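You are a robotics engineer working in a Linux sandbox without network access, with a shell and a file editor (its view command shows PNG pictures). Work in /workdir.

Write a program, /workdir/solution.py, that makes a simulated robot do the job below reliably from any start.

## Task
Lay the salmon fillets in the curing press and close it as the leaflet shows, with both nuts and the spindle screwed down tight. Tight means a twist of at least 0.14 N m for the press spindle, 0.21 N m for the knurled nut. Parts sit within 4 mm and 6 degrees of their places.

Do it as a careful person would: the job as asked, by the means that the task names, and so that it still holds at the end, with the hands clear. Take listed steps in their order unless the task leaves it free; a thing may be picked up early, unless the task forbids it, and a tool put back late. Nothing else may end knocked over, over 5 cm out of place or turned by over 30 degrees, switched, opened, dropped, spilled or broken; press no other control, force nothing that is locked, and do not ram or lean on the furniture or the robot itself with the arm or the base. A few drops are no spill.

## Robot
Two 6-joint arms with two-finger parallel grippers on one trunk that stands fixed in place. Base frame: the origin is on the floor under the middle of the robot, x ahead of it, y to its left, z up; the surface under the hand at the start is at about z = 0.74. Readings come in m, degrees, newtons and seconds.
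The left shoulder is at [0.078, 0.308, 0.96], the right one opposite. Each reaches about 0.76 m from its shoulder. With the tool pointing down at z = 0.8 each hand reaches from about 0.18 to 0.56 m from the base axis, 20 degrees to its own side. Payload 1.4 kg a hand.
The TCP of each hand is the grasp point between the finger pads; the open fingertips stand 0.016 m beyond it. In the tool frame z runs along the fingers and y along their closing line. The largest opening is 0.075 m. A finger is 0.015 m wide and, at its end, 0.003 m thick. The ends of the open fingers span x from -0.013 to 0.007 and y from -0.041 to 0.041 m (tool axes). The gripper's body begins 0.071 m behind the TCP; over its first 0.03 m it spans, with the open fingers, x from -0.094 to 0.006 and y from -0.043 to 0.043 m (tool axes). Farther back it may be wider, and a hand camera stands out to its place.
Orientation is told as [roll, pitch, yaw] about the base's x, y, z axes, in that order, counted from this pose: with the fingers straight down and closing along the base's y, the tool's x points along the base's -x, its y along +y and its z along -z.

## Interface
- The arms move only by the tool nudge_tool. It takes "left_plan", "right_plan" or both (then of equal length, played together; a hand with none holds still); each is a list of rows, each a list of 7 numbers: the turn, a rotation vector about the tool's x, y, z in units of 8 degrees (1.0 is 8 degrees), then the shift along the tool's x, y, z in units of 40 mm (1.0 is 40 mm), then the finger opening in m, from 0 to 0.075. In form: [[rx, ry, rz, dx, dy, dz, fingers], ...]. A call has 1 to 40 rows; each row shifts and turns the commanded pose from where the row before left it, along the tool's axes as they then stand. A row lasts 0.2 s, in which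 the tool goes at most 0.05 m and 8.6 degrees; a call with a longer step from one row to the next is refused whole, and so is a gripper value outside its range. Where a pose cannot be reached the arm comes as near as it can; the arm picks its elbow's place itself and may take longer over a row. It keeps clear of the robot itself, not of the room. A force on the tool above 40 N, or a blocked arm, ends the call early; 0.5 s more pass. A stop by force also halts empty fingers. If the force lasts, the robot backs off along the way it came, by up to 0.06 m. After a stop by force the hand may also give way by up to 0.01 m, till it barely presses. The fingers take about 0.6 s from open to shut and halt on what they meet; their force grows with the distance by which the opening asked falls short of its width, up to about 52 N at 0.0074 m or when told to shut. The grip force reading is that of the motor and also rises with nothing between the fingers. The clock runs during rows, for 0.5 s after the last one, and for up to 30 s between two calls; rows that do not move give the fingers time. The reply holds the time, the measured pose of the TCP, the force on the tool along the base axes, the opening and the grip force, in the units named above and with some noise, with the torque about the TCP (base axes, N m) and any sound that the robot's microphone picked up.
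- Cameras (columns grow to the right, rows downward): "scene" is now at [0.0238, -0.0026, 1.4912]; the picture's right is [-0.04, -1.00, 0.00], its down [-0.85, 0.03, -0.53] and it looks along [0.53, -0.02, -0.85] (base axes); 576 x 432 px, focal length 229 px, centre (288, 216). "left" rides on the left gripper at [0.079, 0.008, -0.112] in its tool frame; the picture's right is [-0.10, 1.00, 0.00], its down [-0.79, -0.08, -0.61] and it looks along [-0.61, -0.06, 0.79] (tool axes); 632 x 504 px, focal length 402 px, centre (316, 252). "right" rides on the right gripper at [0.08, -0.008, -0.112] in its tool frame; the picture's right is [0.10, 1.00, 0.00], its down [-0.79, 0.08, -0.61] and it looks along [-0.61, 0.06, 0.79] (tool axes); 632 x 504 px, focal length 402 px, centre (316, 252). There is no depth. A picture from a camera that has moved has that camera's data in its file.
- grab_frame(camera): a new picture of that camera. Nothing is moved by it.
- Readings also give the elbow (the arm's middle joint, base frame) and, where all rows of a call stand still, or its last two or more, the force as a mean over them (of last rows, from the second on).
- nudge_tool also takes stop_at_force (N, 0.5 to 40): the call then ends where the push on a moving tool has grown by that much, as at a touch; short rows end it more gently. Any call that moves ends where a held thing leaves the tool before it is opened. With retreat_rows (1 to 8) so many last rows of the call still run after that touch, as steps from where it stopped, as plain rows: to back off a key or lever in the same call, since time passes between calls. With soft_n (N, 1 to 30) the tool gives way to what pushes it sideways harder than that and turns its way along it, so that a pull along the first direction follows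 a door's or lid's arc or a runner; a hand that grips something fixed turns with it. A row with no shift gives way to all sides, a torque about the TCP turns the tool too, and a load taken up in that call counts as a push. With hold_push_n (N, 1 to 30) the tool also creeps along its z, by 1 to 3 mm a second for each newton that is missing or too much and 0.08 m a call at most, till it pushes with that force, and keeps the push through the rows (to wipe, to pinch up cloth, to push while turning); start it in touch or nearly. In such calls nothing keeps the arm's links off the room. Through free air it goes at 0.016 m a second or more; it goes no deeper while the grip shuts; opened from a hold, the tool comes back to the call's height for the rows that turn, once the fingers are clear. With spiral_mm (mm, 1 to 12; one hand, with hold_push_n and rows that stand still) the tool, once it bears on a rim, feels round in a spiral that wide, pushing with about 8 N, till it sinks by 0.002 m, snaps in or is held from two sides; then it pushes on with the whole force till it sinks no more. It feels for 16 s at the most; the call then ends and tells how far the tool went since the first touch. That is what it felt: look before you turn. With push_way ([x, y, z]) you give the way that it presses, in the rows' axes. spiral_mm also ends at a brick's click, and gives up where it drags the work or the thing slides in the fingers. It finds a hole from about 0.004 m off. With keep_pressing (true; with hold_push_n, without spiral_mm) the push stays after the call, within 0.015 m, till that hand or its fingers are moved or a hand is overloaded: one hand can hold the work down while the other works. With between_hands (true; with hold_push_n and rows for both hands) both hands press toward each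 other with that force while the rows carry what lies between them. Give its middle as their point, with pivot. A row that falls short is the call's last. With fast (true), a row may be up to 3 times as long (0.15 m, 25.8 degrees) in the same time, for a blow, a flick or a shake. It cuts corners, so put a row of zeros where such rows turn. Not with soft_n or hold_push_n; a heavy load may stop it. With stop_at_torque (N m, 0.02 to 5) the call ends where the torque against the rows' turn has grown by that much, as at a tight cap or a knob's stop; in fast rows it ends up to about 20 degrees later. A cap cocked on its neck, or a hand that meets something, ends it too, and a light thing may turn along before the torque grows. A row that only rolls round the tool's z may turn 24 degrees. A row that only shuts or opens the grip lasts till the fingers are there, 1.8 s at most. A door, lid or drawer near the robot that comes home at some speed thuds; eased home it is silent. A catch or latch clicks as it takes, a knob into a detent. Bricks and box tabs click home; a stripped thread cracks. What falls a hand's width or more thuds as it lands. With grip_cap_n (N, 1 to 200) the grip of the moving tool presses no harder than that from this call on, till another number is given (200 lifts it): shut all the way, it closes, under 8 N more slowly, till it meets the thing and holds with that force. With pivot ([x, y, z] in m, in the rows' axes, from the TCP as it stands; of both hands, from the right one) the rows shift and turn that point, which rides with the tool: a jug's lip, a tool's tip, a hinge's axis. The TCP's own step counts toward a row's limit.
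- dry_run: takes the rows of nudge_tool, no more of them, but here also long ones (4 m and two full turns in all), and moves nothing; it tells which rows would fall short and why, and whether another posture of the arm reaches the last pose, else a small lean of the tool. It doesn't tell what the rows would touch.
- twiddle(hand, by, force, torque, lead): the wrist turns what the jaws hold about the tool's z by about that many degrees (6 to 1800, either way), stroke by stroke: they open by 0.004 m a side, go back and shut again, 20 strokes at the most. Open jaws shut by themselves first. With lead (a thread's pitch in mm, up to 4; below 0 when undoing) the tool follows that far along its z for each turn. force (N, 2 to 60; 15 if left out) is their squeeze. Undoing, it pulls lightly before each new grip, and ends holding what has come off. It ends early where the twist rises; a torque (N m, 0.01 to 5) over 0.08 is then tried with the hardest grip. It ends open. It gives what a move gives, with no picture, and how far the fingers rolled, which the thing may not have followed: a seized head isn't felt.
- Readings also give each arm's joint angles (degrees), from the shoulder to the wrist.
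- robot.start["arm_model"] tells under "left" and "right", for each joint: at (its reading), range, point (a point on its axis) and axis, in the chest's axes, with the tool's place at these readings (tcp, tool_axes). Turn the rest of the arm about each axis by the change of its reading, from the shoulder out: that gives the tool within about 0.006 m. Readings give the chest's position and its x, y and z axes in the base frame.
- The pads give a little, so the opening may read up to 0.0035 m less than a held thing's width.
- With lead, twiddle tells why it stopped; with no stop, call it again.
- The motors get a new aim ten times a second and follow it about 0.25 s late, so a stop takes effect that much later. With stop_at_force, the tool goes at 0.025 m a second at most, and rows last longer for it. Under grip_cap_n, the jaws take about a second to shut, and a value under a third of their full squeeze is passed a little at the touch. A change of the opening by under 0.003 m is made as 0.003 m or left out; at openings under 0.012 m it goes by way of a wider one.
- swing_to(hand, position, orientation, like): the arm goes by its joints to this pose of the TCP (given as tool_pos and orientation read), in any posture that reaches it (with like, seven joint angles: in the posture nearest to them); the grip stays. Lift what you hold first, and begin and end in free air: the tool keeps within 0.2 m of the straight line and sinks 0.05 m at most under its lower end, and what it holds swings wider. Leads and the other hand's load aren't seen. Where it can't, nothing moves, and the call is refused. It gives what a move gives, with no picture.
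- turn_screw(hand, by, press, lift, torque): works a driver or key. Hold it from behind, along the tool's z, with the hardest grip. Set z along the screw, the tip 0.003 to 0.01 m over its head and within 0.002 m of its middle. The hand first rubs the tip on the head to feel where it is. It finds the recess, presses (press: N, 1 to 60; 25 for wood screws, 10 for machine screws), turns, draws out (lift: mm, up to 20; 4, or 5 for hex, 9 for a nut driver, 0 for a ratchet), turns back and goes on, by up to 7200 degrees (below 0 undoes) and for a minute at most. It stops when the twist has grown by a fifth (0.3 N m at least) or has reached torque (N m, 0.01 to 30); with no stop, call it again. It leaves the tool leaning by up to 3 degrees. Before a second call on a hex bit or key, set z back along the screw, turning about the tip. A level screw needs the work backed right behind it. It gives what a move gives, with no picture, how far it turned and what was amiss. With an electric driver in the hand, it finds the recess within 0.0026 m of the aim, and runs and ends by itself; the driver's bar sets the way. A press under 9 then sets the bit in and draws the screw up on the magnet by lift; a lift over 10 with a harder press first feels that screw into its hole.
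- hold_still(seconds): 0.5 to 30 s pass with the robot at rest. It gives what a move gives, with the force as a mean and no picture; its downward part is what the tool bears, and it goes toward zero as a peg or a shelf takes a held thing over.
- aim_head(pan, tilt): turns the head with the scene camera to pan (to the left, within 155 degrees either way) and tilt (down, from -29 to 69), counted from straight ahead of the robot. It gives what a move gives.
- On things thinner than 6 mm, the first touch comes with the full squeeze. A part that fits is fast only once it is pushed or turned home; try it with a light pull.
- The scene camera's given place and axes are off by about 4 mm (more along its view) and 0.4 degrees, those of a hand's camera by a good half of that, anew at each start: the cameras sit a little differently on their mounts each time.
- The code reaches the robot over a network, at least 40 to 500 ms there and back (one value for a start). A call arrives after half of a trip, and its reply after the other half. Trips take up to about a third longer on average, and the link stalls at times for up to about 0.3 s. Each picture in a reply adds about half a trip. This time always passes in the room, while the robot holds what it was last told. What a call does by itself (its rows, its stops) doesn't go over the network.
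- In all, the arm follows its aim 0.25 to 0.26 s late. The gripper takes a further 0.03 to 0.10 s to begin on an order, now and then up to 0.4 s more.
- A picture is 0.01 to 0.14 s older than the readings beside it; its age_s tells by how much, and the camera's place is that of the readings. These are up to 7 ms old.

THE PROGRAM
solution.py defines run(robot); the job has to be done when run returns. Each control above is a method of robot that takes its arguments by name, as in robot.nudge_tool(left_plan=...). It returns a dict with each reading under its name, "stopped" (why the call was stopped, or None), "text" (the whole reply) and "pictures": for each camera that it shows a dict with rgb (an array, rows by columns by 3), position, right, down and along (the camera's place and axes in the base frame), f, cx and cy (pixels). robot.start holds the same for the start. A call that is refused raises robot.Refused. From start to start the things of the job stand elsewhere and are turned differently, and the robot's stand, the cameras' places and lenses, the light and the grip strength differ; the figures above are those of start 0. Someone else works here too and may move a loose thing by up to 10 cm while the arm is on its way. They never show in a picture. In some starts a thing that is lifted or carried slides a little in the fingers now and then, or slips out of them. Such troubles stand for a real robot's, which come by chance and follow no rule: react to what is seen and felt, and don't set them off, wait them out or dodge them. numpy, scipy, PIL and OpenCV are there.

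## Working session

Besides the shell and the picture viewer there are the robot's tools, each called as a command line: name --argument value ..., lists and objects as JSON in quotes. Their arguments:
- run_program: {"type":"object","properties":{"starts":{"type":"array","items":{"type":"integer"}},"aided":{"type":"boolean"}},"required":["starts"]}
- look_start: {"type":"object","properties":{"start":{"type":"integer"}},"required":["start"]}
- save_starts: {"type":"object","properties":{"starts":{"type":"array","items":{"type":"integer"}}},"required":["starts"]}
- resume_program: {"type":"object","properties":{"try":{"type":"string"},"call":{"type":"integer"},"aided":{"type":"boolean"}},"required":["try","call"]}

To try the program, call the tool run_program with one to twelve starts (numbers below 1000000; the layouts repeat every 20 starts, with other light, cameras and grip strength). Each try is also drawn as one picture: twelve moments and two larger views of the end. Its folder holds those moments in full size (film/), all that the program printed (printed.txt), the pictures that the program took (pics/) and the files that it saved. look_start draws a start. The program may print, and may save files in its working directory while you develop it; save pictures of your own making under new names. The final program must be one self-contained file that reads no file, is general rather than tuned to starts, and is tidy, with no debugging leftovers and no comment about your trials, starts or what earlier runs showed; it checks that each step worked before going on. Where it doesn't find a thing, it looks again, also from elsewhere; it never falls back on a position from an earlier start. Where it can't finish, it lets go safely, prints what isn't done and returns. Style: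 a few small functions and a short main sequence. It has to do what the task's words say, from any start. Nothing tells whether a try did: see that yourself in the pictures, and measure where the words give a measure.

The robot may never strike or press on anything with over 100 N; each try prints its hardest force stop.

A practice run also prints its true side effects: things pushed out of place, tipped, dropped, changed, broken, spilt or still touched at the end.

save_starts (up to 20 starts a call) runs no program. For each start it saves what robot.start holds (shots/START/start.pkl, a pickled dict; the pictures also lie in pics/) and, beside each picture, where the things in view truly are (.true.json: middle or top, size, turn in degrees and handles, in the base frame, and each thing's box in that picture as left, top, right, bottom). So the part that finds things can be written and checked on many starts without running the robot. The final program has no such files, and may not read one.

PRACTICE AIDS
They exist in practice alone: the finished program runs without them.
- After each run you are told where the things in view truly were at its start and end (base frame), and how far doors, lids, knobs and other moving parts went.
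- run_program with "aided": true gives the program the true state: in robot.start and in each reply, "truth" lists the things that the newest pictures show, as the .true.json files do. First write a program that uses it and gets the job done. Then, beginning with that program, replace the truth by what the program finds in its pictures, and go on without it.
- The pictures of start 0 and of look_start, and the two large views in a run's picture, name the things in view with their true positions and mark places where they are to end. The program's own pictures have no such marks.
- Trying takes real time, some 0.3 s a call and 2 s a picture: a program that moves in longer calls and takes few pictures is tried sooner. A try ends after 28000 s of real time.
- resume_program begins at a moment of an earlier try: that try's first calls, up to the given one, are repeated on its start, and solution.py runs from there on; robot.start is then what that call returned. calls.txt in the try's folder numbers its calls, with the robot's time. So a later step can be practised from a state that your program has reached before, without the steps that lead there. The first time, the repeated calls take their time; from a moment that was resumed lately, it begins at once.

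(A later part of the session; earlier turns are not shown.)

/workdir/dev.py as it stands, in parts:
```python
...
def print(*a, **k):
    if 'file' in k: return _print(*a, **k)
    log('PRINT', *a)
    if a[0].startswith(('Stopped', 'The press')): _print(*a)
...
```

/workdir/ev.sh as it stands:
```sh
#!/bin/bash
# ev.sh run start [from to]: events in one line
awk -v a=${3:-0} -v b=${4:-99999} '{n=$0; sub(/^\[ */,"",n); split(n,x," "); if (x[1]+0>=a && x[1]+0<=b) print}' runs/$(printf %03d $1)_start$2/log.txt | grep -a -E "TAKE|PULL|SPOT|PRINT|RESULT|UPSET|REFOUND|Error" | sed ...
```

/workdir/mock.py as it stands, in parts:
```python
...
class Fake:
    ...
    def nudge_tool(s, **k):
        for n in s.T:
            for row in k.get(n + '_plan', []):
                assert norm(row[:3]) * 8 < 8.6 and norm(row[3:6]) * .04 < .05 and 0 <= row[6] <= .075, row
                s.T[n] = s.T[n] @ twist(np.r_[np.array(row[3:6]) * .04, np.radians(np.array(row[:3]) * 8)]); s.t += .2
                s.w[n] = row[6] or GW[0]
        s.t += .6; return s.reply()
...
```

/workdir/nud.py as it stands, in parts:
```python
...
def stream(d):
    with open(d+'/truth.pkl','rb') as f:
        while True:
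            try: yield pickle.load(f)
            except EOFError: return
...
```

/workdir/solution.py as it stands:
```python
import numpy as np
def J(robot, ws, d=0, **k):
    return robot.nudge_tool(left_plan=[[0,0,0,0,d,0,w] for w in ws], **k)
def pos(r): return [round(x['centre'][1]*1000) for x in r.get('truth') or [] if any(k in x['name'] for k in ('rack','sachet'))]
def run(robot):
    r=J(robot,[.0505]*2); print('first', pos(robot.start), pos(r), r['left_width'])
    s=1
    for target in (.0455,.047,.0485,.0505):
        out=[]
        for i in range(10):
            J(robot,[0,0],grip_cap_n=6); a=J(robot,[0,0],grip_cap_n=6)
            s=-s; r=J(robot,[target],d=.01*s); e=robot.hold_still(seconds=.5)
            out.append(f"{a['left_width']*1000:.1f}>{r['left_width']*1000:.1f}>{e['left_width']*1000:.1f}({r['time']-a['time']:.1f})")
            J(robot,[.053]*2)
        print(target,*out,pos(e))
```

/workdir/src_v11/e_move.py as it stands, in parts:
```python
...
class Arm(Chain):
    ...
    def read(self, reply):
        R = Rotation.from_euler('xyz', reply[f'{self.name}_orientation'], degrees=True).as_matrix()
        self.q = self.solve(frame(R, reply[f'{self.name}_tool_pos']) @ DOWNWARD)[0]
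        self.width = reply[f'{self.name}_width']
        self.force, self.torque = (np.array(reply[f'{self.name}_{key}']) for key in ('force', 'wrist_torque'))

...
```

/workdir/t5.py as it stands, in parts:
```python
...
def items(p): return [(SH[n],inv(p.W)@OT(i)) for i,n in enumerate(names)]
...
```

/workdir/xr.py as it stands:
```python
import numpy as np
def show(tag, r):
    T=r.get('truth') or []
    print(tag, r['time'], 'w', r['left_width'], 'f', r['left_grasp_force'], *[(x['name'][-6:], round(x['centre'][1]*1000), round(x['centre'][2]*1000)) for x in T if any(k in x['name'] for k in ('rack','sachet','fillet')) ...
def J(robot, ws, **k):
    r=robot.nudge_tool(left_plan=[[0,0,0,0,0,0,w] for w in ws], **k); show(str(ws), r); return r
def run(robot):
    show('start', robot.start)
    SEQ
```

resume_program --try "035_start120" --call 238 --aided true

```text
start 120: the program ran to its end; ended at 678 s after 201 calls; force stops 0; side effects: none; picture: runs/037_start120/film.png
truly, at the start (base frame, m): press base middle [0.483, 0.052, 0.822], turned -92.0 degrees; curing dish middle [0.41, 0.313, 0.758], turned -88.0 degrees; drain rack middle [0.551, 0.307, 0.769], turned -94.0 degrees; salmon fillet middle [0.419, -0.144, 0.761], turned -96.0 degrees; lemon slice middle [0.6, -0.437, 0.745], turned -83.0 degrees; cucumber slice middle [0.79, -0.255, 0.745], turned 90.0 degrees; salmon fillet middle [0.426, -0.273, 0.761], turned -150.0 degrees; lemon slice middle [0.347, -0.438, 0.745], turned 117.0 degrees; cucumber slice middle [0.475, -0.418, 0.745], turned 26.0 degrees; juniper sachet middle [0.367, 0.023, 0.749], turned -174.0 degrees; press plate middle [0.589, -0.182, 0.753], turned -172.0 degrees; thrust cap middle [0.546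, -0.3, 0.748], turned -104.0 degrees; press beam middle [0.637, 0.065, 0.75], turned -92.0 degrees; collar middle [0.554, 0.467, 0.744], turned 6.0 degrees; collar middle [0.649, 0.298, 0.744], turned -110.0 degrees; press spindle middle [0.728, -0.151, 0.756], turned -171.0 degrees
truly, at the end (base frame, m): press base middle [0.483, 0.052, 0.822], turned -92.0 degrees; curing dish middle [0.483, 0.051, 0.782], turned -92.0 degrees; drain rack middle [0.484, 0.053, 0.797], turned 88.0 degrees; salmon fillet middle [0.483, 0.009, 0.789], turned -93.0 degrees; lemon slice middle [0.6, -0.437, 0.745], turned -83.0 degrees; cucumber slice middle [0.79, -0.255, 0.745], turned 90.0 degrees; salmon fillet middle [0.485, 0.095, 0.789], turned -93.0 degrees; lemon slice middle [0.347, -0.438, 0.745], turned 117.0 degrees; cucumber slice middle [0.475, -0.418, 0.745], turned 26.0 degrees; juniper sachet middle [0.483, 0.049, 0.785], turned -91.0 degrees; press plate middle [0.589, -0.182, 0.753], turned -172.0 degrees; thrust cap middle [0.546, -0.3, 0.748], turned -104.0 degrees; press beam middle [0.637, 0.065, 0.75], turned -92.0 degrees; collar middle [0.649, 0.298, 0.744], turned -110.0 degrees; press spindle middle [0.728, -0.151, 0.756], turned -171.0 degrees; knurled nut middle [0.362, 0.144, 0.748], turned 136.0 degrees
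first [49, 55] [53, 49] 0.0503
0.0455 45.6>45.6>45.6(0.8) 45.6>45.6>45.6(0.8) 45.6>45.6>45.6(0.8) 45.2>45.2>45.2(0.8) 45.2>45.2>45.2(0.8) 45.2>45.2>45.2(0.8) 45.6>45.6>45.6(0.8) 45.6>45.6>45.6(0.8) 45.2>45.2>45.2(0.8) 45.2>45.2>45.2(0.8) [53, 49]
0.047 45.6>45.6>45.6(0.8) 45.6>45.6>45.6(0.7) 45.6>45.6>45.6(0.8) 45.2>48.3>48.3(1.3) 45.6>46.9>46.9(1.4) 45.6>45.6>45.6(0.8) 45.2>45.2>45.2(0.8) 45.6>45.6>45.6(0.8) 45.6>45.6>45.6(0.8) 45.2>45.2>45.2(0.9) [53, 49]
0.0485 45.6>48.6>48.6(0.8) 45.6>48.6>48.6(0.8) 45.2>48.3>48.3(1.2) 45.6>48.6>48.6(1.3) 45.2>48.3>48.3(0.8) 45.6>48.6>48.6(1.4) 45.6>48.6>48.6(0.8) 45.2>48.3>48.3(1.3) 45.6>48.3>48.3(1.3) 45.6>48.6>48.6(1.3) [53, 49]
0.0505 45.2>50.3>50.3(0.8) 45.2>50.0>50.0(0.8) 45.6>50.3>50.3(0.8) 45.6>50.7>50.7(1.1) 45.6>50.7>50.7(0.8) 45.2>50.3>50.3(1.0) 45.2>50.0>50.0(1.0) 45.2>50.3>50.3(1.0) 45.6>50.3>50.3(0.8) 45.6>50.3>50.3(1.0) [53, 49]
```

```bash
cd /workdir && cat > t98.py <<'E'
import sys,glob,numpy as np,nud
rows=[]
for d in sum([sorted(glob.glob(f'runs/{int(r):03d}_start*')) for r in sys.argv[1:]],[]):
    B=None; last=None
    for c,st,T,R in nud.stream(d):
        B=next((t for t in T if t[0]=='press base'),B)
        if not B: continue
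        y=np.radians(B[2]); M=np.array([[np.cos(y),np.sin(y),0],[-np.sin(y),np.cos(y),0],[0,0,1]]); f=lambda p:M@(np.subtract(p,[*B[1][:2],.74]))*1000
        h=min(('left','right'),key=lambda s:np.linalg.norm(f(R[s+'_tool_pos'])-[0,0,50])); tcp=f(R[h+'_tool_pos'])
        g=lambda n:min([f(p) for m,p,_,_ in T if n in m] or [np.full(3,np.nan)],key=lambda p:np.linalg.norm(p-tcp))
        now=dict(f=g('fillet'),r=g('rack'),s=g('sachet'),w=R[h+'_width']*1000,t=tcp,F=R[h+'_grasp_force'])
        if 'let_go' in st and 'jaws' in st and last and abs(abs(now['f'][0])-46)<8 and abs(now['f'][1])<8 and 43<last['w']<48:
            s=np.sign(now['f'][0]); x=last['f'][0]
            rows.append((82.5+s*(last['r'][0]-x),82.5+s*(now['r'][0]-x),s*(x-last['s'][0])-11.2,s*(x-now['s'][0])-11.2,last['w'],now['w'],last['f'][2],tcp[2],tcp[1],R[h+'_orientation'][1],d[5:]+f':{c}{h[0]}'))
        last=now
for r in sorted(rows): print('handle %.0f>%.0f  sachet %.0f>%.0f  w %.1f>%.1f  fz %.0f tz %.0f ty %.0f pitch %.0f %s'%r)
E
python3 t98.py 34 35
```

```text
handle 32>35  sachet 41>38  w 45.8>50.7  fz 55 tz 68 ty -9 pitch -37 034_start111:291l
handle 32>34  sachet 38>37  w 45.9>51.2  fz 54 tz 68 ty -13 pitch -45 034_start108:318r
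handle 33>36  sachet 35>33  w 46.0>50.7  fz 50 tz 79 ty -19 pitch -54 034_start111:241r
handle 33>34  sachet 37>37  w 46.5>49.3  fz 51 tz 73 ty -18 pitch -50 035_start137:267r
handle 33>37  sachet 35>40  w 45.6>49.6  fz 50 tz 92 ty -25 pitch -52 035_start124:252l
handle 34>37  sachet 37>35  w 45.7>50.7  fz 52 tz 63 ty -8 pitch -49 034_start103:315l
handle 34>36  sachet 37>36  w 46.1>51.0  fz 52 tz 64 ty -14 pitch -45 034_start104:257r
handle 34>34  sachet 35>35  w 46.1>51.1  fz 51 tz 67 ty -14 pitch -46 034_start115:275r
handle 34>34  sachet nan>nan  w 46.5>60.5  fz 49 tz 189 ty -7 pitch -40 035_start137:1214r
handle 34>34  sachet nan>nan  w 46.5>61.2  fz 49 tz 193 ty -1 pitch -43 035_start137:1221r
handle 34>34  sachet nan>nan  w 46.5>61.2  fz 49 tz 193 ty -2 pitch -43 035_start137:1227r
handle 34>34  sachet nan>nan  w 46.2>61.2  fz 49 tz 211 ty -8 pitch -41 035_start137:1119r
handle 34>34  sachet nan>nan  w 46.5>60.5  fz 49 tz 210 ty -9 pitch -40 035_start137:1126r
handle 34>34  sachet nan>nan  w 46.9>60.9  fz 49 tz 214 ty -7 pitch -40 035_start137:1133r
handle 34>34  sachet nan>nan  w 47.3>61.2  fz 49 tz 208 ty -7 pitch -40 035_start137:1141r
handle 34>34  sachet nan>nan  w 46.5>60.5  fz 49 tz 203 ty -8 pitch -40 035_start137:1148r
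handle 34>34  sachet nan>nan  w 46.5>60.5  fz 49 tz 202 ty -8 pitch -40 035_start137:1155r
handle 34>34  sachet nan>nan  w 47.3>61.2  fz 49 tz 199 ty -9 pitch -40 035_start137:1163r
handle 34>34  sachet nan>nan  w 46.5>60.5  fz 49 tz 200 ty -10 pitch -40 035_start137:1169r
handle 34>34  sachet nan>nan  w 46.5>60.5  fz 49 tz 195 ty -10 pitch -39 035_start137:1176r
handle 34>34  sachet nan>nan  w 47.3>61.2  fz 49 tz 197 ty -8 pitch -40 035_start137:1182r
handle 34>34  sachet nan>nan  w 46.5>60.5  fz 49 tz 199 ty -8 pitch -41 035_start137:1188r
handle 34>34  sachet nan>nan  w 46.2>61.2  fz 49 tz 194 ty -9 pitch -39 035_start137:1194r
handle 34>34  sachet nan>nan  w 47.3>61.2  fz 49 tz 191 ty -9 pitch -40 035_start137:1201r
handle 34>34  sachet nan>nan  w 46.9>60.9  fz 49 tz 194 ty -8 pitch -40 035_start137:1207r
handle 34>34  sachet 35>35  w 45.8>50.7  fz 52 tz 82 ty -17 pitch -49 034_start111:334r
handle 34>35  sachet 38>37  w 45.8>48.7  fz 50 tz 65 ty -12 pitch -44 035_start121:367r
handle 34>39  sachet 34>33  w 45.6>49.7  fz 52 tz 66 ty -1 pitch -37 035_start121:216r
handle 34>36  sachet 36>35  w 45.9>49.0  fz 53 tz 72 ty -3 pitch -20 035_start134:253r
handle 35>35  sachet 35>35  w 46.2>61.1  fz 49 tz 198 ty 4 pitch -39 035_start123:1184l
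handle 35>35  sachet 35>35  w 46.2>61.4  fz 49 tz 179 ty 2 pitch -39 035_start123:1288l
handle 35>35  sachet 35>35  w 46.2>61.4  fz 49 tz 184 ty 3 pitch -39 035_start123:1247l
handle 35>35  sachet 35>35  w 46.2>61.4  fz 49 tz 202 ty 4 pitch -40 035_start123:1171l
handle 35>35  sachet 35>35  w 46.5>60.4  fz 49 tz 187 ty 4 pitch -39 035_start123:1234l
handle 35>35  sachet 35>35  w 46.5>60.4  fz 49 tz 196 ty 4 pitch -39 035_start123:1197l
handle 35>35  sachet 35>35  w 46.5>61.4  fz 49 tz 178 ty 3 pitch -39 035_start123:1282l
handle 35>35  sachet 35>35  w 46.5>61.4  fz 49 tz 184 ty 4 pitch -40 035_start123:1261l
handle 35>35  sachet 35>35  w 46.9>60.7  fz 49 tz 190 ty 4 pitch -39 035_start123:1219l
handle 35>35  sachet 35>35  w 46.9>60.7  fz 49 tz 192 ty 4 pitch -39 035_start123:1211l
handle 35>35  sachet 35>35  w 46.9>61.1  fz 49 tz 180 ty 3 pitch -38 035_start123:1275l
handle 35>35  sachet 35>35  w 46.9>61.1  fz 49 tz 183 ty 4 pitch -40 035_start123:1267l
handle 35>35  sachet 35>35  w 46.9>61.1  fz 49 tz 192 ty 4 pitch -40 035_start123:1227l
handle 35>35  sachet 35>35  w 46.9>61.1  fz 49 tz 196 ty 4 pitch -40 035_start123:1191l
handle 35>35  sachet 35>35  w 47.2>61.1  fz 49 tz 185 ty 3 pitch -40 035_start123:1255l
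handle 35>35  sachet 35>35  w 47.2>61.1  fz 49 tz 188 ty 4 pitch -40 035_start123:1241l
handle 35>35  sachet 35>35  w 47.2>61.1  fz 49 tz 193 ty 4 pitch -39 035_start123:1204l
handle 35>35  sachet 35>35  w 47.2>61.1  fz 49 tz 196 ty 5 pitch -39 035_start123:1178l
handle 35>38  sachet 36>34  w 45.6>56.6  fz 52 tz 57 ty -10 pitch -55 034_start103:359l
handle 35>38  sachet 36>34  w 45.5>49.4  fz 50 tz 66 ty -5 pitch -44 035_start127:271l
handle 35>35  sachet nan>nan  w 47.1>61.2  fz 49 tz 190 ty 5 pitch -20 035_start125:1228l
handle 36>36  sachet 35>35  w 46.4>49.4  fz 52 tz 64 ty -15 pitch -44 035_start125:251l
handle 36>39  sachet 36>34  w 45.9>52.8  fz 51 tz 67 ty -6 pitch -45 034_start108:253r
handle 36>40  sachet 30>36  w 45.2>49.3  fz 49 tz 64 ty -4 pitch -49 035_start120:239l
handle 36>38  sachet 35>34  w 46.1>53.0  fz 49 tz 44 ty -10 pitch -47 034_start103:269r
handle 36>37  sachet 36>35  w 45.7>50.8  fz 54 tz 70 ty -9 pitch -31 034_start113:263r
handle 36>39  sachet 33>31  w 45.7>50.8  fz 51 tz 67 ty -5 pitch -46 034_start113:222r
handle 36>38  sachet 36>35  w 46.5>49.5  fz 52 tz 63 ty -1 pitch -18 035_start122:260r
handle 36>37  sachet 35>35  w 45.6>52.6  fz 50 tz 93 ty -23 pitch -58 034_start104:304l
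handle 36>36  sachet 34>34  w 45.7>50.8  fz 52 tz 70 ty -11 pitch -31 034_start115:194r
handle 36>38  sachet 33>33  w 45.6>49.7  fz 52 tz 69 ty -1 pitch -20 035_start134:199r
handle 36>40  sachet 33>33  w 46.0>49.0  fz 51 tz 65 ty -1 pitch -19 035_start121:178r
handle 36>42  sachet 34>30  w 45.4>49.4  fz 50 tz 76 ty -4 pitch -43 035_start121:319l
handle 37>39  sachet 36>34  w 46.1>50.8  fz 52 tz 61 ty -13 pitch -38 034_start115:234r
handle 37>37  sachet 34>33  w 46.2>48.8  fz 50 tz 47 ty -9 pitch -39 035_start123:263r
handle 37>37  sachet 33>33  w 45.7>50.8  fz 51 tz 67 ty -12 pitch -29 034_start113:303l
handle 37>38  sachet 34>33  w 45.9>50.8  fz 51 tz 66 ty -13 pitch -45 034_start108:398l
handle 37>41  sachet 33>39  w 45.9>48.9  fz 52 tz 77 ty -9 pitch -47 035_start131:223r
handle 37>40  sachet 36>36  w 45.4>57.2  fz 50 tz 67 ty -9 pitch -30 034_start115:314l
handle 37>42  sachet 32>36  w 45.5>49.7  fz 52 tz 66 ty -4 pitch -45 035_start132:239r
handle 37>38  sachet 35>40  w 45.9>49.0  fz 49 tz 65 ty -1 pitch -21 035_start120:195r
handle 37>41  sachet 33>39  w 45.6>49.7  fz 52 tz 68 ty -4 pitch -22 035_start121:592l
handle 38>40  sachet 34>33  w 45.8>48.8  fz 51 tz 62 ty -3 pitch -37 035_start121:553r
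handle 38>41  sachet 33>31  w 45.9>51.0  fz 53 tz 72 ty -7 pitch -29 034_start104:195r
handle 38>38  sachet 34>34  w 45.5>50.5  fz 50 tz 66 ty -15 pitch -29 034_start108:357l
handle 38>39  sachet 35>34  w 46.5>49.7  fz 51 tz 61 ty -6 pitch -21 035_start132:196l
handle 38>41  sachet 33>32  w 45.5>49.3  fz 51 tz 75 ty -6 pitch -46 035_start137:223r
handle 38>39  sachet 35>34  w 46.1>56.9  fz 53 tz 71 ty -12 pitch -31 034_start113:181r
handle 38>38  sachet 31>31  w 46.5>60.6  fz 49 tz 189 ty -1 pitch -23 035_start127:1086l
handle 38>38  sachet 31>31  w 46.5>60.6  fz 49 tz 193 ty -0 pitch -22 035_start127:1071l
handle 38>38  sachet 31>31  w 46.5>61.6  fz 49 tz 205 ty -0 pitch -23 035_start127:1019l
handle 38>38  sachet 31>31  w 46.8>60.6  fz 49 tz 190 ty -0 pitch -23 035_start127:1099l
handle 38>38  sachet 31>31  w 46.8>60.8  fz 49 tz 185 ty -0 pitch -20 035_start127:1119l
handle 38>38  sachet 31>31  w 46.8>60.8  fz 49 tz 186 ty 2 pitch -20 035_start127:1113l
handle 38>38  sachet 31>31  w 46.8>60.8  fz 49 tz 195 ty -2 pitch -23 035_start127:1056l
handle 38>38  sachet 31>31  w 46.8>60.8  fz 49 tz 196 ty -1 pitch -22 035_start127:1033l
handle 38>38  sachet 31>31  w 46.8>60.8  fz 49 tz 197 ty -1 pitch -22 035_start127:1049l
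handle 38>38  sachet 31>31  w 47.1>61.1  fz 49 tz 185 ty -2 pitch -22 035_start127:1107l
handle 38>38  sachet 31>31  w 47.1>61.1  fz 49 tz 190 ty 2 pitch -22 035_start127:1093l
handle 38>38  sachet 31>31  w 47.1>61.1  fz 49 tz 192 ty -1 pitch -22 035_start127:1079l
handle 38>38  sachet 31>31  w 47.1>61.1  fz 49 tz 194 ty -3 pitch -23 035_start127:1063l
handle 38>38  sachet 31>31  w 47.1>61.1  fz 49 tz 203 ty 1 pitch -23 035_start127:1040l
handle 38>38  sachet 31>31  w 47.1>61.1  fz 49 tz 204 ty -0 pitch -24 035_start127:1026l
handle 38>38  sachet 31>31  w 47.1>61.1  fz 49 tz 211 ty -1 pitch 37 035_start127:1001r
handle 38>39  sachet 32>31  w 45.8>48.9  fz 50 tz 70 ty -2 pitch -34 035_start127:224r
handle 38>39  sachet 33>33  w 46.4>49.4  fz 52 tz 64 ty -1 pitch -6 035_start131:181r
handle 38>39  sachet 33>45  w 45.6>49.5  fz 49 tz 59 ty -3 pitch -8 035_start129:177r
handle 38>42  sachet 32>39  w 45.4>49.4  fz 49 tz 63 ty -0 pitch -18 035_start122:294r
handle 38>39  sachet 36>35  w 46.0>51.0  fz 50 tz 62 ty -12 pitch -13 034_start111:179r
handle 39>39  sachet 34>33  w 45.7>50.7  fz 49 tz 57 ty -3 pitch -25 034_start103:182r
handle 39>40  sachet 33>32  w 46.0>48.9  fz 49 tz 62 ty -4 pitch -19 035_start127:180r
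handle 39>43  sachet 33>32  w 45.6>49.6  fz 51 tz 65 ty 2 pitch -18 035_start124:189r
handle 39>40  sachet 33>32  w 46.0>49.0  fz 51 tz 66 ty 4 pitch -28 035_start125:187r
handle 40>40  sachet 32>32  w 46.3>61.3  fz 49 tz 205 ty 5 pitch -41 035_start134:1000l
handle 40>40  sachet 32>32  w 46.4>61.4  fz 49 tz 196 ty 3 pitch -41 035_start134:1022l
handle 40>40  sachet 32>32  w 46.6>60.6  fz 49 tz 196 ty 4 pitch -40 035_start134:1015l
handle 40>40  sachet 32>32  w 46.6>60.6  fz 49 tz 199 ty 2 pitch -41 035_start134:1007l
handle 40>40  sachet 32>32  w 46.6>60.6  fz 49 tz 204 ty 4 pitch -41 035_start134:993l
handle 40>40  sachet 32>32  w 46.7>60.7  fz 49 tz 207 ty 4 pitch -40 035_start134:979l
handle 40>40  sachet 32>32  w 46.7>60.7  fz 49 tz 208 ty 4 pitch -41 035_start134:986l
handle 40>40  sachet 32>32  w 47.0>61.1  fz 49 tz 197 ty -1 pitch -80 035_start134:959r
handle 40>40  sachet 33>33  w 46.2>61.2  fz 49 tz 192 ty 4 pitch -41 035_start134:1043l
handle 40>40  sachet 33>33  w 46.2>61.2  fz 49 tz 192 ty 3 pitch -41 035_start134:1052l
handle 40>40  sachet 33>33  w 46.3>61.3  fz 49 tz 189 ty 5 pitch -41 035_start134:1066l
handle 40>40  sachet 33>33  w 46.3>61.3  fz 49 tz 189 ty -6 pitch -41 035_start134:1088l
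handle 40>40  sachet 33>33  w 46.3>61.3  fz 49 tz 192 ty 3 pitch -41 035_start134:1059l
handle 40>40  sachet 33>33  w 46.3>61.3  fz 49 tz 195 ty 4 pitch -41 035_start134:1036l
handle 40>40  sachet 33>33  w 46.3>61.3  fz 49 tz 197 ty 4 pitch -41 035_start134:1029l
handle 40>40  sachet 33>33  w 46.4>61.4  fz 49 tz 186 ty 4 pitch -41 035_start134:1073l
handle 40>40  sachet 33>33  w 46.9>60.9  fz 49 tz 188 ty -5 pitch -42 035_start134:1081l
handle 40>40  sachet nan>nan  w 46.9>60.9  fz 49 tz 206 ty -11 pitch -85 035_start137:1101r
handle 41>41  sachet 32>32  w 46.2>49.2  fz 51 tz 62 ty -1 pitch -25 035_start123:187r
handle 41>41  sachet nan>nan  w 46.9>61.1  fz 49 tz 177 ty 13 pitch -86 035_start123:1149r
handle 42>42  sachet nan>nan  w 47.1>61.2  fz 49 tz 193 ty 6 pitch -73 035_start125:1157r
handle 42>42  sachet nan>nan  w 46.7>60.8  fz 49 tz 206 ty 7 pitch -21 035_start125:1178l
handle 42>42  sachet nan>nan  w 47.1>61.2  fz 49 tz 205 ty 7 pitch -21 035_start125:1185l
handle 42>42  sachet nan>nan  w 47.1>61.2  fz 49 tz 203 ty 7 pitch -21 035_start125:1192l
handle 42>42  sachet nan>nan  w 47.1>61.2  fz 49 tz 200 ty 4 pitch -21 035_start125:1200l
handle 42>42  sachet nan>nan  w 46.4>61.6  fz 49 tz 198 ty 5 pitch -21 035_start125:1207l
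handle 42>42  sachet nan>nan  w 46.4>60.4  fz 49 tz 196 ty 6 pitch -21 035_start125:1214l
handle 42>42  sachet nan>nan  w 46.7>60.8  fz 49 tz 195 ty 5 pitch -21 035_start125:1221l
handle 42>42  sachet nan>nan  w 47.1>61.2  fz 49 tz 195 ty 7 pitch -21 035_start125:1235l
handle 42>42  sachet nan>nan  w 46.7>60.8  fz 49 tz 190 ty 5 pitch -20 035_start125:1242l
handle 42>42  sachet nan>nan  w 46.4>61.6  fz 49 tz 186 ty 4 pitch -21 035_start125:1249l
handle 42>42  sachet nan>nan  w 47.1>61.2  fz 49 tz 187 ty 4 pitch -20 035_start125:1263l
handle 42>42  sachet nan>nan  w 46.7>60.8  fz 49 tz 183 ty -3 pitch -20 035_start125:1270l
handle 42>42  sachet nan>nan  w 46.7>60.8  fz 49 tz 184 ty -3 pitch -20 035_start125:1276l
handle 124>124  sachet nan>nan  w 46.7>60.8  fz 49 tz 184 ty 5 pitch -21 035_start125:1256l
```

```bash
cd /workdir && sed -i "s/and 43<last\['w'\]<48:/and 43<last['w']<48 and tcp[2]<100:/" t98.py; grep -n "FILLET" src/f_plan.py; ./ev.sh 35 125 100 260; python3 - <<'E'
import nud
for c,st,T,R in nud.stream('runs/035_start125'):
    if 140<c<175 and 'shut' in st: print(c,R['right_width'],R['right_tool_pos'],R['right_orientation'],[t[1:] for t in T if 'fillet' in t[0]])
E
```

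```text
47:                    gaps.append(((kind.distance(local[k]) + .002 * (kind in (FILLET, RACK)) - radii[k]) / wanted[k]).min())
149:    FILLET: [site for x in (0, -8, 8, -12, 12) for low in (4, 8, 12) if abs(x) + low < 22
110 sac l w22 l0 t-0; 152 fil r w48 l2 t30; 198 fil rR w48 l0 t-0; > 0 3s; 220 fil l w48 l0 t45
158 0.046 [0.3715, -0.0828, 0.77] [-3.4, -27.7, 3.0] [([0.372, -0.081, 0.761], -94.0, 0), ([0.37, -0.157, 0.761], -88.0, 0)]
159 0.046 [0.3715, -0.0828, 0.77] [-3.4, -27.7, 3.0] [([0.372, -0.081, 0.761], -94.0, 0), ([0.37, -0.157, 0.761], -88.0, 0)]
```

```bash
cd /workdir && cat > xq.py <<'E'
import numpy as np
def J(robot, ws, d=0, **k):
    return robot.nudge_tool(right_plan=[[0,0,0,0,d*(i==0),0,w] for i,w in enumerate(ws)], **k)
def ys(r): return sorted([x['centre'][1]*1000 for x in r['truth'] if 'fillet' in x['name']])
def run(robot):
    V=VARIANTS
    out={k:[] for k in V}
    for i in range(REPS):
        for k,f in V.items():
            J(robot,[0,0],grip_cap_n=6); a=J(robot,[0,0],grip_cap_n=6)
            for _ in range(8):
                d=ys(a)[1]-ys(a)[0]
                if d<58.5: break
                a=J(robot,[0,0,0],-min(8,d-57)/40)
            r=f(robot,a['right_width'])
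            out[k].append(f"{a['right_width']*1000:.1f}>{r['right_width']*1000:.1f} d{ys(a)[1]-ys(a)[0]:.0f}+{ys(a)[0]-ys(r)[0]:.0f} ({r['time']-a['time']:.1f})")
    for k in V: print(k,*out[k],sep=' | ')
E
sed -e "s/REPS/5/" -e "s/VARIANTS/{'+3.6':lambda R,w:J(R,[w+.0036]*2), '+5':lambda R,w:J(R,[w+.005]*2), '+2.4':lambda R,w:J(R,[w+.0024]*2), 'uncap':lambda R,w:(J(R,[w]*2),J(R,[w+.0036]*2,grip_cap_n=200))[1], 'move':lambda R,w:J(R,[w+.0036]*1,.002)}/" xq.py > solution.py
```

```text
(no output)
```

resume_program --try "035_start125" --call 159 --aided true

```text
start 125: the program ran to its end; ended at 407 s after 83 calls; force stops 0; side effects: none; picture: runs/038_start125/film.png
truly, at the start (base frame, m): press base middle [0.48, 0.121, 0.822], turned -89.0 degrees; curing dish middle [0.366, 0.416, 0.758], turned 85.0 degrees; drain rack middle [0.51, 0.381, 0.769], turned -88.0 degrees; salmon fillet middle [0.372, -0.082, 0.761], turned -94.0 degrees; lemon slice middle [0.302, -0.228, 0.752], turned 150.0 degrees; cucumber slice middle [0.709, -0.24, 0.745], turned -141.0 degrees; salmon fillet middle [0.37, -0.157, 0.761], turned -88.0 degrees; lemon slice middle [0.461, -0.385, 0.745], turned -139.0 degrees; cucumber slice middle [0.436, -0.294, 0.751], turned -88.0 degrees; juniper sachet middle [0.325, 0.1, 0.749], turned -3.0 degrees; press plate middle [0.536, -0.199, 0.753], turned 2.0 degrees; thrust cap middle [0.709, -0.062, 0.748], turned -105.0 degrees; press beam middle [0.611, 0.111, 0.75], turned -90.0 degrees; collar middle [0.601, 0.476, 0.744], turned -92.0 degrees; collar middle [0.604, 0.305, 0.744], turned -107.0 degrees; knurled nut middle [0.33, 0.026, 0.748], turned 139.0 degrees
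truly, at the end (base frame, m): press base middle [0.48, 0.121, 0.822], turned -89.0 degrees; curing dish middle [0.479, 0.121, 0.782], turned -89.0 degrees; drain rack middle [0.479, 0.121, 0.797], turned 91.0 degrees; salmon fillet middle [0.375, -0.103, 0.761], turned -95.0 degrees; lemon slice middle [0.301, -0.228, 0.751], turned 150.0 degrees; cucumber slice middle [0.709, -0.24, 0.745], turned -141.0 degrees; salmon fillet middle [0.37, -0.16, 0.761], turned -90.0 degrees; juniper sachet middle [0.478, 0.122, 0.785], turned 91.0 degrees; press plate middle [0.536, -0.199, 0.753], turned 2.0 degrees; thrust cap middle [0.709, -0.062, 0.748], turned -105.0 degrees; press beam middle [0.611, 0.111, 0.75], turned -90.0 degrees; collar middle [0.601, 0.476, 0.744], turned -92.0 degrees; collar middle [0.604, 0.305, 0.744], turned -107.0 degrees; press spindle middle [0.592, -0.377, 0.756], turned -31.0 degrees; knurled nut middle [0.33, 0.026, 0.748], turned 139.0 degrees; knurled nut middle [0.587, -0.087, 0.748], turned -83.0 degrees
+3.6 | 46.0>50.2 d56+0 (1.1) | 45.6>49.8 d54+0 (1.1) | 46.0>49.8 d54+0 (1.1) | 46.4>50.5 d54+0 (1.1) | 45.6>49.8 d57+0 (1.1)
+5 | 45.6>50.5 d55+0 (1.0) | 45.6>50.5 d54+0 (1.0) | 45.6>50.5 d54+0 (1.0) | 45.6>50.5 d54+0 (1.0) | 45.6>50.5 d57+0 (1.0)
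+2.4 | 45.6>48.6 d54+0 (1.0) | 45.6>48.6 d54+0 (1.0) | 46.0>48.6 d54+0 (1.0) | 46.0>48.6 d54+0 (1.0) | 46.0>48.6 d57+0 (1.0)
uncap | 46.4>50.2 d54+0 (2.1) | 46.4>50.5 d54+0 (2.1) | 46.4>50.5 d54+0 (2.1) | 45.6>49.4 d54+3 (2.6) | 46.4>50.5 d57+0 (2.1)
move | 46.0>49.8 d54+0 (1.3) | 45.6>48.6 d54+0 (1.3) | 45.6>48.6 d54+0 (1.3) | 46.0>49.0 d57+0 (1.4) | 45.6>48.6 d57+0 (1.3)
```

```bash
cd /workdir && sed -e 's/SEQ/J(robot,[.051]*2)/' -e 's/left_/right_/g' xr.py > solution.py; grep -a -A1 -E "^(29[2-4]) " runs/035_start122/calls_full.txt | grep -a -o -E "^[0-9]+ .*|time: [0-9.]+|right_(width|grasp_force): [0-9.]+" | tr '\n' ' '
```

```text
292 grab_frame {'camera': 'left'}  293 nudge_tool {'right_plan': 4}  time: 512.0 right_width: 0.0454 right_grasp_force: 9.8 294 nudge_tool {'right_plan': 2}  time: 513.0 right_width: 0.0494 right_grasp_force: 0.1 
```

resume_program --try "035_start122" --call 293 --aided true

```text
start 122: the program ran to its end; ended at 513 s after 1 calls; force stops 0; side effects: cure fillet1 is still touched; picture: runs/039_start122/film.png
truly, at the start (base frame, m): press base middle [0.477, -0.056, 0.822], turned -95.0 degrees; curing dish middle [0.377, 0.242, 0.758], turned -88.0 degrees; drain rack middle [0.517, 0.215, 0.769], turned -90.0 degrees; salmon fillet middle [0.309, -0.3, 0.761], turned 130.0 degrees; lemon slice middle [0.495, -0.501, 0.745], turned 32.0 degrees; cucumber slice middle [0.384, -0.406, 0.753], turned -96.0 degrees; salmon fillet middle [0.364, -0.558, 0.753], turned -87.0 degrees; lemon slice middle [0.404, -0.302, 0.753], turned 106.0 degrees; cucumber slice middle [0.498, -0.428, 0.745], turned 123.0 degrees; juniper sachet middle [0.329, -0.039, 0.749], turned -161.0 degrees; press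 plate middle [0.548, -0.282, 0.753], turned -6.0 degrees; thrust cap middle [0.58, -0.529, 0.748], turned -49.0 degrees; press beam middle [0.605, -0.067, 0.75], turned -90.0 degrees; collar middle [0.481, 0.379, 0.744], turned -40.0 degrees; collar middle [0.605, 0.184, 0.744], turned 44.0 degrees; press spindle middle [0.592, -0.401, 0.777], turned 175.0 degrees
truly, at the end (base frame, m): press base middle [0.476, -0.057, 0.822], turned -94.0 degrees; curing dish middle [0.476, -0.057, 0.782], turned -94.0 degrees; drain rack middle [0.476, -0.054, 0.797], turned -94.0 degrees; salmon fillet middle [0.472, -0.1, 0.789], turned 86.0 degrees; lemon slice middle [0.495, -0.501, 0.745], turned 32.0 degrees; salmon fillet middle [0.478, -0.012, 0.789], turned -94.0 degrees; juniper sachet middle [0.476, -0.064, 0.785], turned 86.0 degrees; press plate middle [0.548, -0.282, 0.753], turned -6.0 degrees; thrust cap middle [0.58, -0.529, 0.748], turned -49.0 degrees; press beam middle [0.605, -0.067, 0.75], turned -90.0 degrees; collar middle [0.481, 0.379, 0.744], turned -40.0 degrees; collar middle [0.605, 0.184, 0.744], turned 44.0 degrees; press spindle middle [0.592, -0.401, 0.777], turned 175.0 degrees; knurled nut middle [0.284, -0.129, 0.748], turned 80.0 degrees; knurled nut middle [0.34, -0.118, 0.748], turned -54.0 degrees; leaflet middle [0.741, 0.18, 0.873], turned -90.0 degrees
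start 512.0 w 0.0454 f 9.8 ('n rack', -58, 797) ('fillet', -103, 789) ('fillet', -14, 789) ('sachet', -57, 785) None
[0.051, 0.051] 513.2 w 0.0513 f 0.1 ('n rack', -54, 797) ('fillet', -100, 789) ('fillet', -12, 789) ('sachet', -64, 785) None
```

```bash
cd /workdir && sed -e 's/SEQ/J(robot,[.0492]*2,grip_cap_n=200)/' -e 's/left_/right_/g' xr.py > solution.py
```

```text
(no output)
```

resume_program --try "035_start122" --call 293 --aided true

```text
start 122: the program ran to its end; ended at 513 s after 1 calls; force stops 0; side effects: none; picture: runs/040_start122/film.png
truly, at the start (base frame, m): press base middle [0.477, -0.056, 0.822], turned -95.0 degrees; curing dish middle [0.377, 0.242, 0.758], turned -88.0 degrees; drain rack middle [0.517, 0.215, 0.769], turned -90.0 degrees; salmon fillet middle [0.309, -0.3, 0.761], turned 130.0 degrees; lemon slice middle [0.495, -0.501, 0.745], turned 32.0 degrees; cucumber slice middle [0.384, -0.406, 0.753], turned -96.0 degrees; salmon fillet middle [0.364, -0.558, 0.753], turned -87.0 degrees; lemon slice middle [0.404, -0.302, 0.753], turned 106.0 degrees; cucumber slice middle [0.498, -0.428, 0.745], turned 123.0 degrees; juniper sachet middle [0.329, -0.039, 0.749], turned -161.0 degrees; press plate middle [0.548, -0.282, 0.753], turned -6.0 degrees; thrust cap middle [0.58, -0.529, 0.748], turned -49.0 degrees; press beam middle [0.605, -0.067, 0.75], turned -90.0 degrees; collar middle [0.481, 0.379, 0.744], turned -40.0 degrees; collar middle [0.605, 0.184, 0.744], turned 44.0 degrees; press spindle middle [0.592, -0.401, 0.777], turned 175.0 degrees
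truly, at the end (base frame, m): press base middle [0.476, -0.057, 0.822], turned -94.0 degrees; curing dish middle [0.476, -0.057, 0.782], turned -94.0 degrees; drain rack middle [0.476, -0.054, 0.797], turned -94.0 degrees; salmon fillet middle [0.472, -0.1, 0.789], turned 86.0 degrees; lemon slice middle [0.495, -0.501, 0.745], turned 32.0 degrees; cucumber slice middle [0.384, -0.406, 0.753], turned -96.0 degrees; salmon fillet middle [0.478, -0.013, 0.789], turned -94.0 degrees; lemon slice middle [0.404, -0.302, 0.753], turned 106.0 degrees; cucumber slice middle [0.498, -0.428, 0.745], turned 123.0 degrees; juniper sachet middle [0.476, -0.064, 0.785], turned 86.0 degrees; press plate middle [0.548, -0.282, 0.753], turned -6.0 degrees; thrust cap middle [0.58, -0.529, 0.748], turned -49.0 degrees; press beam middle [0.605, -0.067, 0.75], turned -90.0 degrees; collar middle [0.481, 0.379, 0.744], turned -40.0 degrees; collar middle [0.605, 0.184, 0.744], turned 44.0 degrees; press spindle middle [0.592, -0.401, 0.777], turned 175.0 degrees
start 512.0 w 0.0454 f 9.8 ('n rack', -58, 797) ('fillet', -103, 789) ('fillet', -14, 789) ('sachet', -57, 785) None
[0.0492, 0.0492] 513.0 w 0.0494 f 0.1 ('n rack', -54, 797) ('fillet', -100, 789) ('fillet', -13, 789) ('sachet', -64, 785) None
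```

```bash
cd /workdir && python3 - <<'E'
import re
s=open('t98.py').read()
s=s.replace("        last=now","        if 'shut' in st and last and last['w']>48.5: pre=last['w']\n        last=now; pst=st")
s=s.replace("d[5:]+f':{c}{h[0]}'","d[5:].replace('_start',':')+f\":{c}{h[0]} pre {pre:.0f} F{last['F']} {'back' if 'let_go' in pst else ''}\"")
s=s.replace("for r in sorted(rows)","for r in sorted(rows,key=lambda r:r[1]-r[0]+r[3]-r[2])")
s=s.replace("'handle %.0f>%.0f  sachet %.0f>%.0f  w %.1f>%.1f  fz %.0f tz %.0f ty %.0f pitch %.0f %s'%r","'h%.0f>%.0f s%.0f>%.0f w%.1f>%.1f %s'%(*r[:6],r[-1])")
open('t98.py','w').write(s)
E
python3 t98.py 34 35
```

```text
h37>37 s34>33 w46.2>48.8 035:123:263r pre 70 F5.2 
h39>39 s34>33 w45.7>50.7 034:103:182r pre 60 F7.1 
h37>39 s36>34 w46.1>50.8 034:115:234r pre 60 F5.6 
h37>38 s34>33 w45.9>50.8 034:108:398l pre 52 F7.4 
h38>38 s34>34 w45.5>50.5 034:108:357l pre 53 F6.9 back
h34>34 s35>35 w45.8>50.7 034:111:334r pre 54 F5.6 
h38>39 s35>34 w46.1>56.9 034:113:181r pre 70 F6.8 
h36>37 s36>35 w45.7>50.8 034:113:263r pre 53 F7.6 back
h37>37 s33>33 w45.7>50.8 034:113:303l pre 53 F7.8 back
h36>36 s34>34 w45.7>50.8 034:115:194r pre 71 F7.0 back
h34>34 s35>35 w46.1>51.1 034:115:275r pre 54 F6.3 back
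h34>35 s38>37 w45.8>48.7 035:121:367r pre 53 F8.1 
h41>41 s32>32 w46.2>49.2 035:123:187r pre 70 F5.4 
h39>40 s33>32 w46.0>49.0 035:125:187r pre 70 F5.3 
h36>36 s35>35 w46.4>49.4 035:125:251l pre 61 F4.2 
h39>40 s33>32 w46.0>48.9 035:127:180r pre 70 F6.1 
h38>39 s35>34 w46.5>49.7 035:132:196l pre 61 F3.9 
h34>36 s36>35 w45.9>49.0 035:134:253r pre 70 F6.6 
h32>35 s41>38 w45.8>50.7 034:111:291l pre 53 F8.0 back
h38>39 s36>35 w46.0>51.0 034:111:179r pre 71 F8.4 
h38>39 s32>31 w45.8>48.9 035:127:224r pre 61 F5.1 
h36>39 s36>34 w45.9>52.8 034:108:253r pre 70 F7.3 back
h35>38 s36>34 w45.6>56.6 034:103:359l pre 53 F7.1 
h34>37 s37>35 w45.7>50.7 034:103:315l pre 53 F7.1 back
h38>41 s33>31 w45.9>51.0 034:104:195r pre 70 F6.7 back
h36>39 s33>31 w45.7>50.8 034:113:222r pre 60 F7.2 
h36>38 s36>35 w46.5>49.5 035:122:260r pre 61 F4.3 
h32>34 s38>37 w45.9>51.2 034:108:318r pre 69 F6.3 
h33>36 s35>33 w46.0>50.7 034:111:241r pre 69 F5.9 
h35>38 s36>34 w45.5>49.4 035:127:271l pre 53 F7.8 
h38>39 s33>33 w46.4>49.4 035:131:181r pre 70 F4.4 
h36>37 s35>35 w45.6>52.6 034:104:304l pre 53 F9.2 
h34>36 s37>36 w46.1>51.0 034:104:257r pre 60 F6.6 
h33>34 s37>37 w46.5>49.3 035:137:267r pre 70 F4.1 
h36>42 s34>30 w45.4>49.4 035:121:319l pre 53 F7.0 
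h38>40 s34>33 w45.8>48.8 035:121:553r pre 70 F6.5 
h36>38 s35>34 w46.1>53.0 034:103:269r pre 69 F6.2 
h38>41 s33>32 w45.5>49.3 035:137:223r pre 70 F8.3 
h36>38 s33>33 w45.6>49.7 035:134:199r pre 61 F7.8 
h37>40 s36>36 w45.4>57.2 034:115:314l pre 53 F8.4 
h39>43 s33>32 w45.6>49.6 035:124:189r pre 70 F8.3 
h36>40 s33>33 w46.0>49.0 035:121:178r pre 70 F6.4 
h34>39 s34>33 w45.6>49.7 035:121:216r pre 70 F7.6 
h37>38 s35>40 w45.9>49.0 035:120:195r pre 70 F5.5 
h37>42 s32>36 w45.5>49.7 035:132:239r pre 70 F8.5 
h33>37 s35>40 w45.6>49.6 035:124:252l pre 55 F7.4 
h36>40 s30>36 w45.2>49.3 035:120:239l pre 70 F8.1 
h37>41 s33>39 w45.6>49.7 035:121:592l pre 61 F7.5 
h37>41 s33>39 w45.9>48.9 035:131:223r pre 70 F6.7 
h38>42 s32>39 w45.4>49.4 035:122:294r pre 70 F9.8 
h38>39 s33>45 w45.6>49.5 035:129:177r pre 70 F8.7 
```

```bash
cd /workdir && diff src_v10/e_move.py src/e_move.py; diff src_v10/f_plan.py src/f_plan.py; ls runs/040_start122 runs/040_start122/film; ./lg.sh 35 122 262 295 | grep -v -E "^[0-9]+ [lr] w" | cut -c1-150
```

```text
50,52c50
<         keep = np.exp(-norm(self.q - before) / 40)
<         self.error[16:] *= keep
<         self.belief.loosen(self.at[16:], self.REST, keep)
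---
>         self.fade(norm(self.q - before))
88a87
>         uncapped = {} if self.load else {'grip_cap_n': 200}
91c90
<                 self.follow(path, step, rest=3 * (path[-1] is legs[-1][0][-1]))
---
>                 self.follow(path, step, rest=3 * (path[-1] is legs[-1][0][-1]), **uncapped)
107,108c106,107
<         axes = np.radians(self.sensitivity()[:, :6].T)
<         return np.vstack([(axes[:, :3] + np.cross(axes[:, 3:], p)).T for p in apply(self.tool, points)])
---
>         return np.transpose([apply(self.true_pose(self.q + turn) - self.true_pose(self.q - turn), points).ravel()
>                              for turn in np.eye(6) / 2])
119,120c118,120
<     def trim(self, goal, points, within):
<         """Works the miss off by small steps, with the wrist only while the hand's bearing is wrong."""
---
>     def trim(self, goal, points, within, share=.9):
>         """Works the miss off by small steps, with the wrist only while the hand's bearing is wrong.
>         The points' middle is brought within a share of what each of them may miss."""
127c127
<             elif norm((J @ large).reshape(-1, 3).mean(0)) > within * (.9 + .15 * tries):
---
>             elif norm((J @ large).reshape(-1, 3).mean(0)) > within * (share + .15 * tries):
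38c38
<         """The distance to the table and to each near part, as a share of what is wanted. A fillet gives a little."""
---
>         """The distance to the table and to each near part, as a share of what is wanted. Fillets and rack give a little."""
47c47
<                     gaps.append(((kind.distance(local[k]) + .002 * (kind is FILLET) - radii[k]) / wanted[k]).min())
---
>                     gaps.append(((kind.distance(local[k]) + .002 * (kind in (FILLET, RACK)) - radii[k]) / wanted[k]).min())
151c151
<     LEMON: sites(42, 3, 10), CUCUMBER: sites(41, 3, 10), CAP: sites(37, 2, 14),
---
>     LEMON: sites(41.6, 3, 10), CUCUMBER: sites(41.6, 3, 10), CAP: sites(37, 2, 14),
runs/040_start122:
calls.txt
film
film.png
printed.txt
solution.py

runs/040_start122/film:
00_510s.png
01_510s.png
02_510s.png
03_510s.png
04_510s.png
05_510s.png
06_513s.png
07_513s.png
08_513s.png
09_513s.png
10_513s.png
11_513s.png
262 view r fillet dist 0.25 az 144 el 66 3s
265 SEATED fillet [0 -0.1 0 ] turn 0.2 lean 0.0
266 SNAP 1 salmon fillet
266 view r fillet dist 0.25 az 139 el 66 3s
270 TAKE fillet [373.9 -570.2 739.9] right cost 4.0 w48 lean 0 tilt 20 swing 0 open 70 at [0 0 18]
273 trim [-0.4 -2 1.9]2.3 -> [0.8 -0.2 1.6]1.2 1 calls
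283 view l fillet dist 0.37 az 108 el 22 1s
293 trim [-1.1 -0.2 -2.2]1.6 -> [0.8 0.1 1 ]1.1 1 calls
```

```bash
cd /workdir && grep -h "SACHET, " src_v*/m_main.py | cut -c1-150 | uniq -c; cat > xq.py <<'E'
import numpy as np
def J(robot, ws, d=0, z=0, **k):
    return robot.nudge_tool(right_plan=[[0,0,0,0,d*(i==0),z*(i==0),w] for i,w in enumerate(ws)], **k)
def ys(r): return [max(x['centre'][1]*1000 for x in r['truth'] if n in x['name']) for n in ('fillet','sachet','rack')]
def run(robot):
    a=robot.start
    for i,(k,D,f) in enumerate(VARIANTS):
        if i:
            J(robot,[0,0],grip_cap_n=6); a=J(robot,[0,0],grip_cap_n=6)
            for _ in range(12):
                d=ys(a)[1]-ys(a)[0]-11
                if abs(d-D)<.6: break
                a=J(robot,[0,0,0],np.clip(d-D,-4,4)/40*.8)
        r=f(robot,a['right_width'])
        print(k,f"{a['right_width']*1000:.1f}>{r['right_width']*1000:.1f} F{a['right_grasp_force']} d{ys(a)[1]-ys(a)[0]-11:.0f}",np.subtract(ys(r),ys(a)).round(),f"({r['time']-a['time']:.1f})")
        if ys(r)[1]>115: break
E
sed -e "s/VARIANTS/[('cap1',33,lambda R,w:J(R,[w+.0036]*2,grip_cap_n=1))]+[('plain',D,lambda R,w:J(R,[w+.0036]*2)) for D in (36,35,34,33,33,32,32,31,31,30,30,29)]/" xq.py > solution.py
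```

```text
      1             [Task(SACHET, base, 0, 0, 36, 90), *(Task(FILLET, base, end * 46, 0, 36, 90, 18) for end in ENDS)],
      1     filling = [Task(SACHET, base, 0, 0, 36, 90, within=2.3), *(Task(FILLET, base, end * 46, 0, 36, 90, 18) for end in ENDS)]
      1     step(SACHET, 0, 0, 33.3, 90), step(FILLET, 46, 0, 33.3, 90), step(FILLET, -46, 0, 33.3, 90),
      1     step(SACHET, 0, 0, 36, 90), step(FILLET, 46, 0, 36, 90), step(FILLET, -46, 0, 36, 90),
      1             [Task(FILLET, base, 46, 0, 36, 90), Task(FILLET, base, -46, 0, 36, 90), Task(SACHET, base, 0, 0, 36, 90)],
      4             [*(Task(FILLET, base, end * 46.5, 0, 36, 90) for end in ENDS), Task(SACHET, base, 0, 0, 36, 90, 22)],
      1             [Task(SACHET, base, 0, 0, 36, 90), *(Task(FILLET, base, end * 46, 0, 36, 90, 18) for end in ENDS)],
```

resume_program --try "035_start129" --call 176 --aided true

```text
start 129: the program ran to its end; ended at 494 s after 86 calls; force stops 0; side effects: none; picture: runs/041_start129/film.png
truly, at the start (base frame, m): press base middle [0.459, 0.056, 0.822], turned -92.0 degrees; curing dish middle [0.364, 0.337, 0.758], turned 88.0 degrees; drain rack middle [0.507, 0.328, 0.769], turned -90.0 degrees; salmon fillet middle [0.389, -0.193, 0.761], turned -47.0 degrees; lemon slice middle [0.338, -0.279, 0.753], turned -90.0 degrees; cucumber slice middle [0.443, -0.341, 0.753], turned -167.0 degrees; salmon fillet middle [0.34, -0.412, 0.758], turned -60.0 degrees; lemon slice middle [0.573, -0.435, 0.745], turned 2.0 degrees; cucumber slice middle [0.499, -0.419, 0.745], turned -110.0 degrees; juniper sachet middle [0.319, 0.01, 0.749], turned -2.0 degrees; press plate middle [0.522, -0.215, 0.753], turned -90.0 degrees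; press beam middle [0.755, -0.086, 0.75], turned -98.0 degrees; collar middle [0.503, 0.467, 0.744], turned -145.0 degrees; collar middle [0.61, 0.282, 0.744], turned -90.0 degrees; press spindle middle [0.686, -0.28, 0.756], turned 49.0 degrees; knurled nut middle [0.324, 0.123, 0.748], turned 62.0 degrees
truly, at the end (base frame, m): press base middle [0.459, 0.057, 0.822], turned -92.0 degrees; curing dish middle [0.457, 0.055, 0.782], turned -92.0 degrees; drain rack middle [0.458, 0.054, 0.797], turned -92.0 degrees; salmon fillet middle [0.46, 0.032, 0.789], turned -90.0 degrees; cucumber slice middle [0.443, -0.341, 0.753], turned -167.0 degrees; salmon fillet middle [0.34, -0.412, 0.758], turned -60.0 degrees; lemon slice middle [0.573, -0.435, 0.745], turned 2.0 degrees; cucumber slice middle [0.499, -0.419, 0.745], turned -110.0 degrees; juniper sachet middle [0.459, 0.08, 0.785], turned 88.0 degrees; press plate middle [0.522, -0.215, 0.753], turned -90.0 degrees; thrust cap middle [0.65, -0.431, 0.748], turned 81.0 degrees; press beam middle [0.755, -0.086, 0.75], turned -98.0 degrees; collar middle [0.503, 0.467, 0.744], turned -145.0 degrees; collar middle [0.61, 0.282, 0.744], turned -90.0 degrees; press spindle middle [0.686, -0.28, 0.756], turned 49.0 degrees; knurled nut middle [0.324, 0.123, 0.748], turned 62.0 degrees
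cap1 45.6>49.5 F9.2 d33 [ 2. 12. -1.] (2.1)
plain 45.6>49.5 F9.1 d36 [0. 0. 0.] (1.2)
plain 46.4>50.3 F4.5 d35 [0. 0. 0.] (1.6)
plain 46.0>49.9 F6.1 d34 [0. 0. 0.] (2.0)
plain 45.6>49.5 F6.9 d33 [0. 0. 0.] (2.1)
plain 45.6>49.5 F7.9 d33 [0. 0. 0.] (1.2)
plain 45.6>49.5 F8.3 d32 [0. 0. 0.] (2.0)
plain 46.4>50.3 F4.3 d32 [0. 0. 0.] (1.2)
plain 45.6>48.8 F7.0 d31 [0. 0. 0.] (2.1)
plain 46.0>49.9 F6.1 d31 [0. 0. 0.] (1.2)
plain 45.6>49.5 F8.1 d30 [0. 2. 0.] (2.1)
plain 46.4>50.3 F4.3 d29 [0. 2. 0.] (2.1)
plain 45.6>49.5 F8.5 d29 [0. 8. 0.] (2.0)
```

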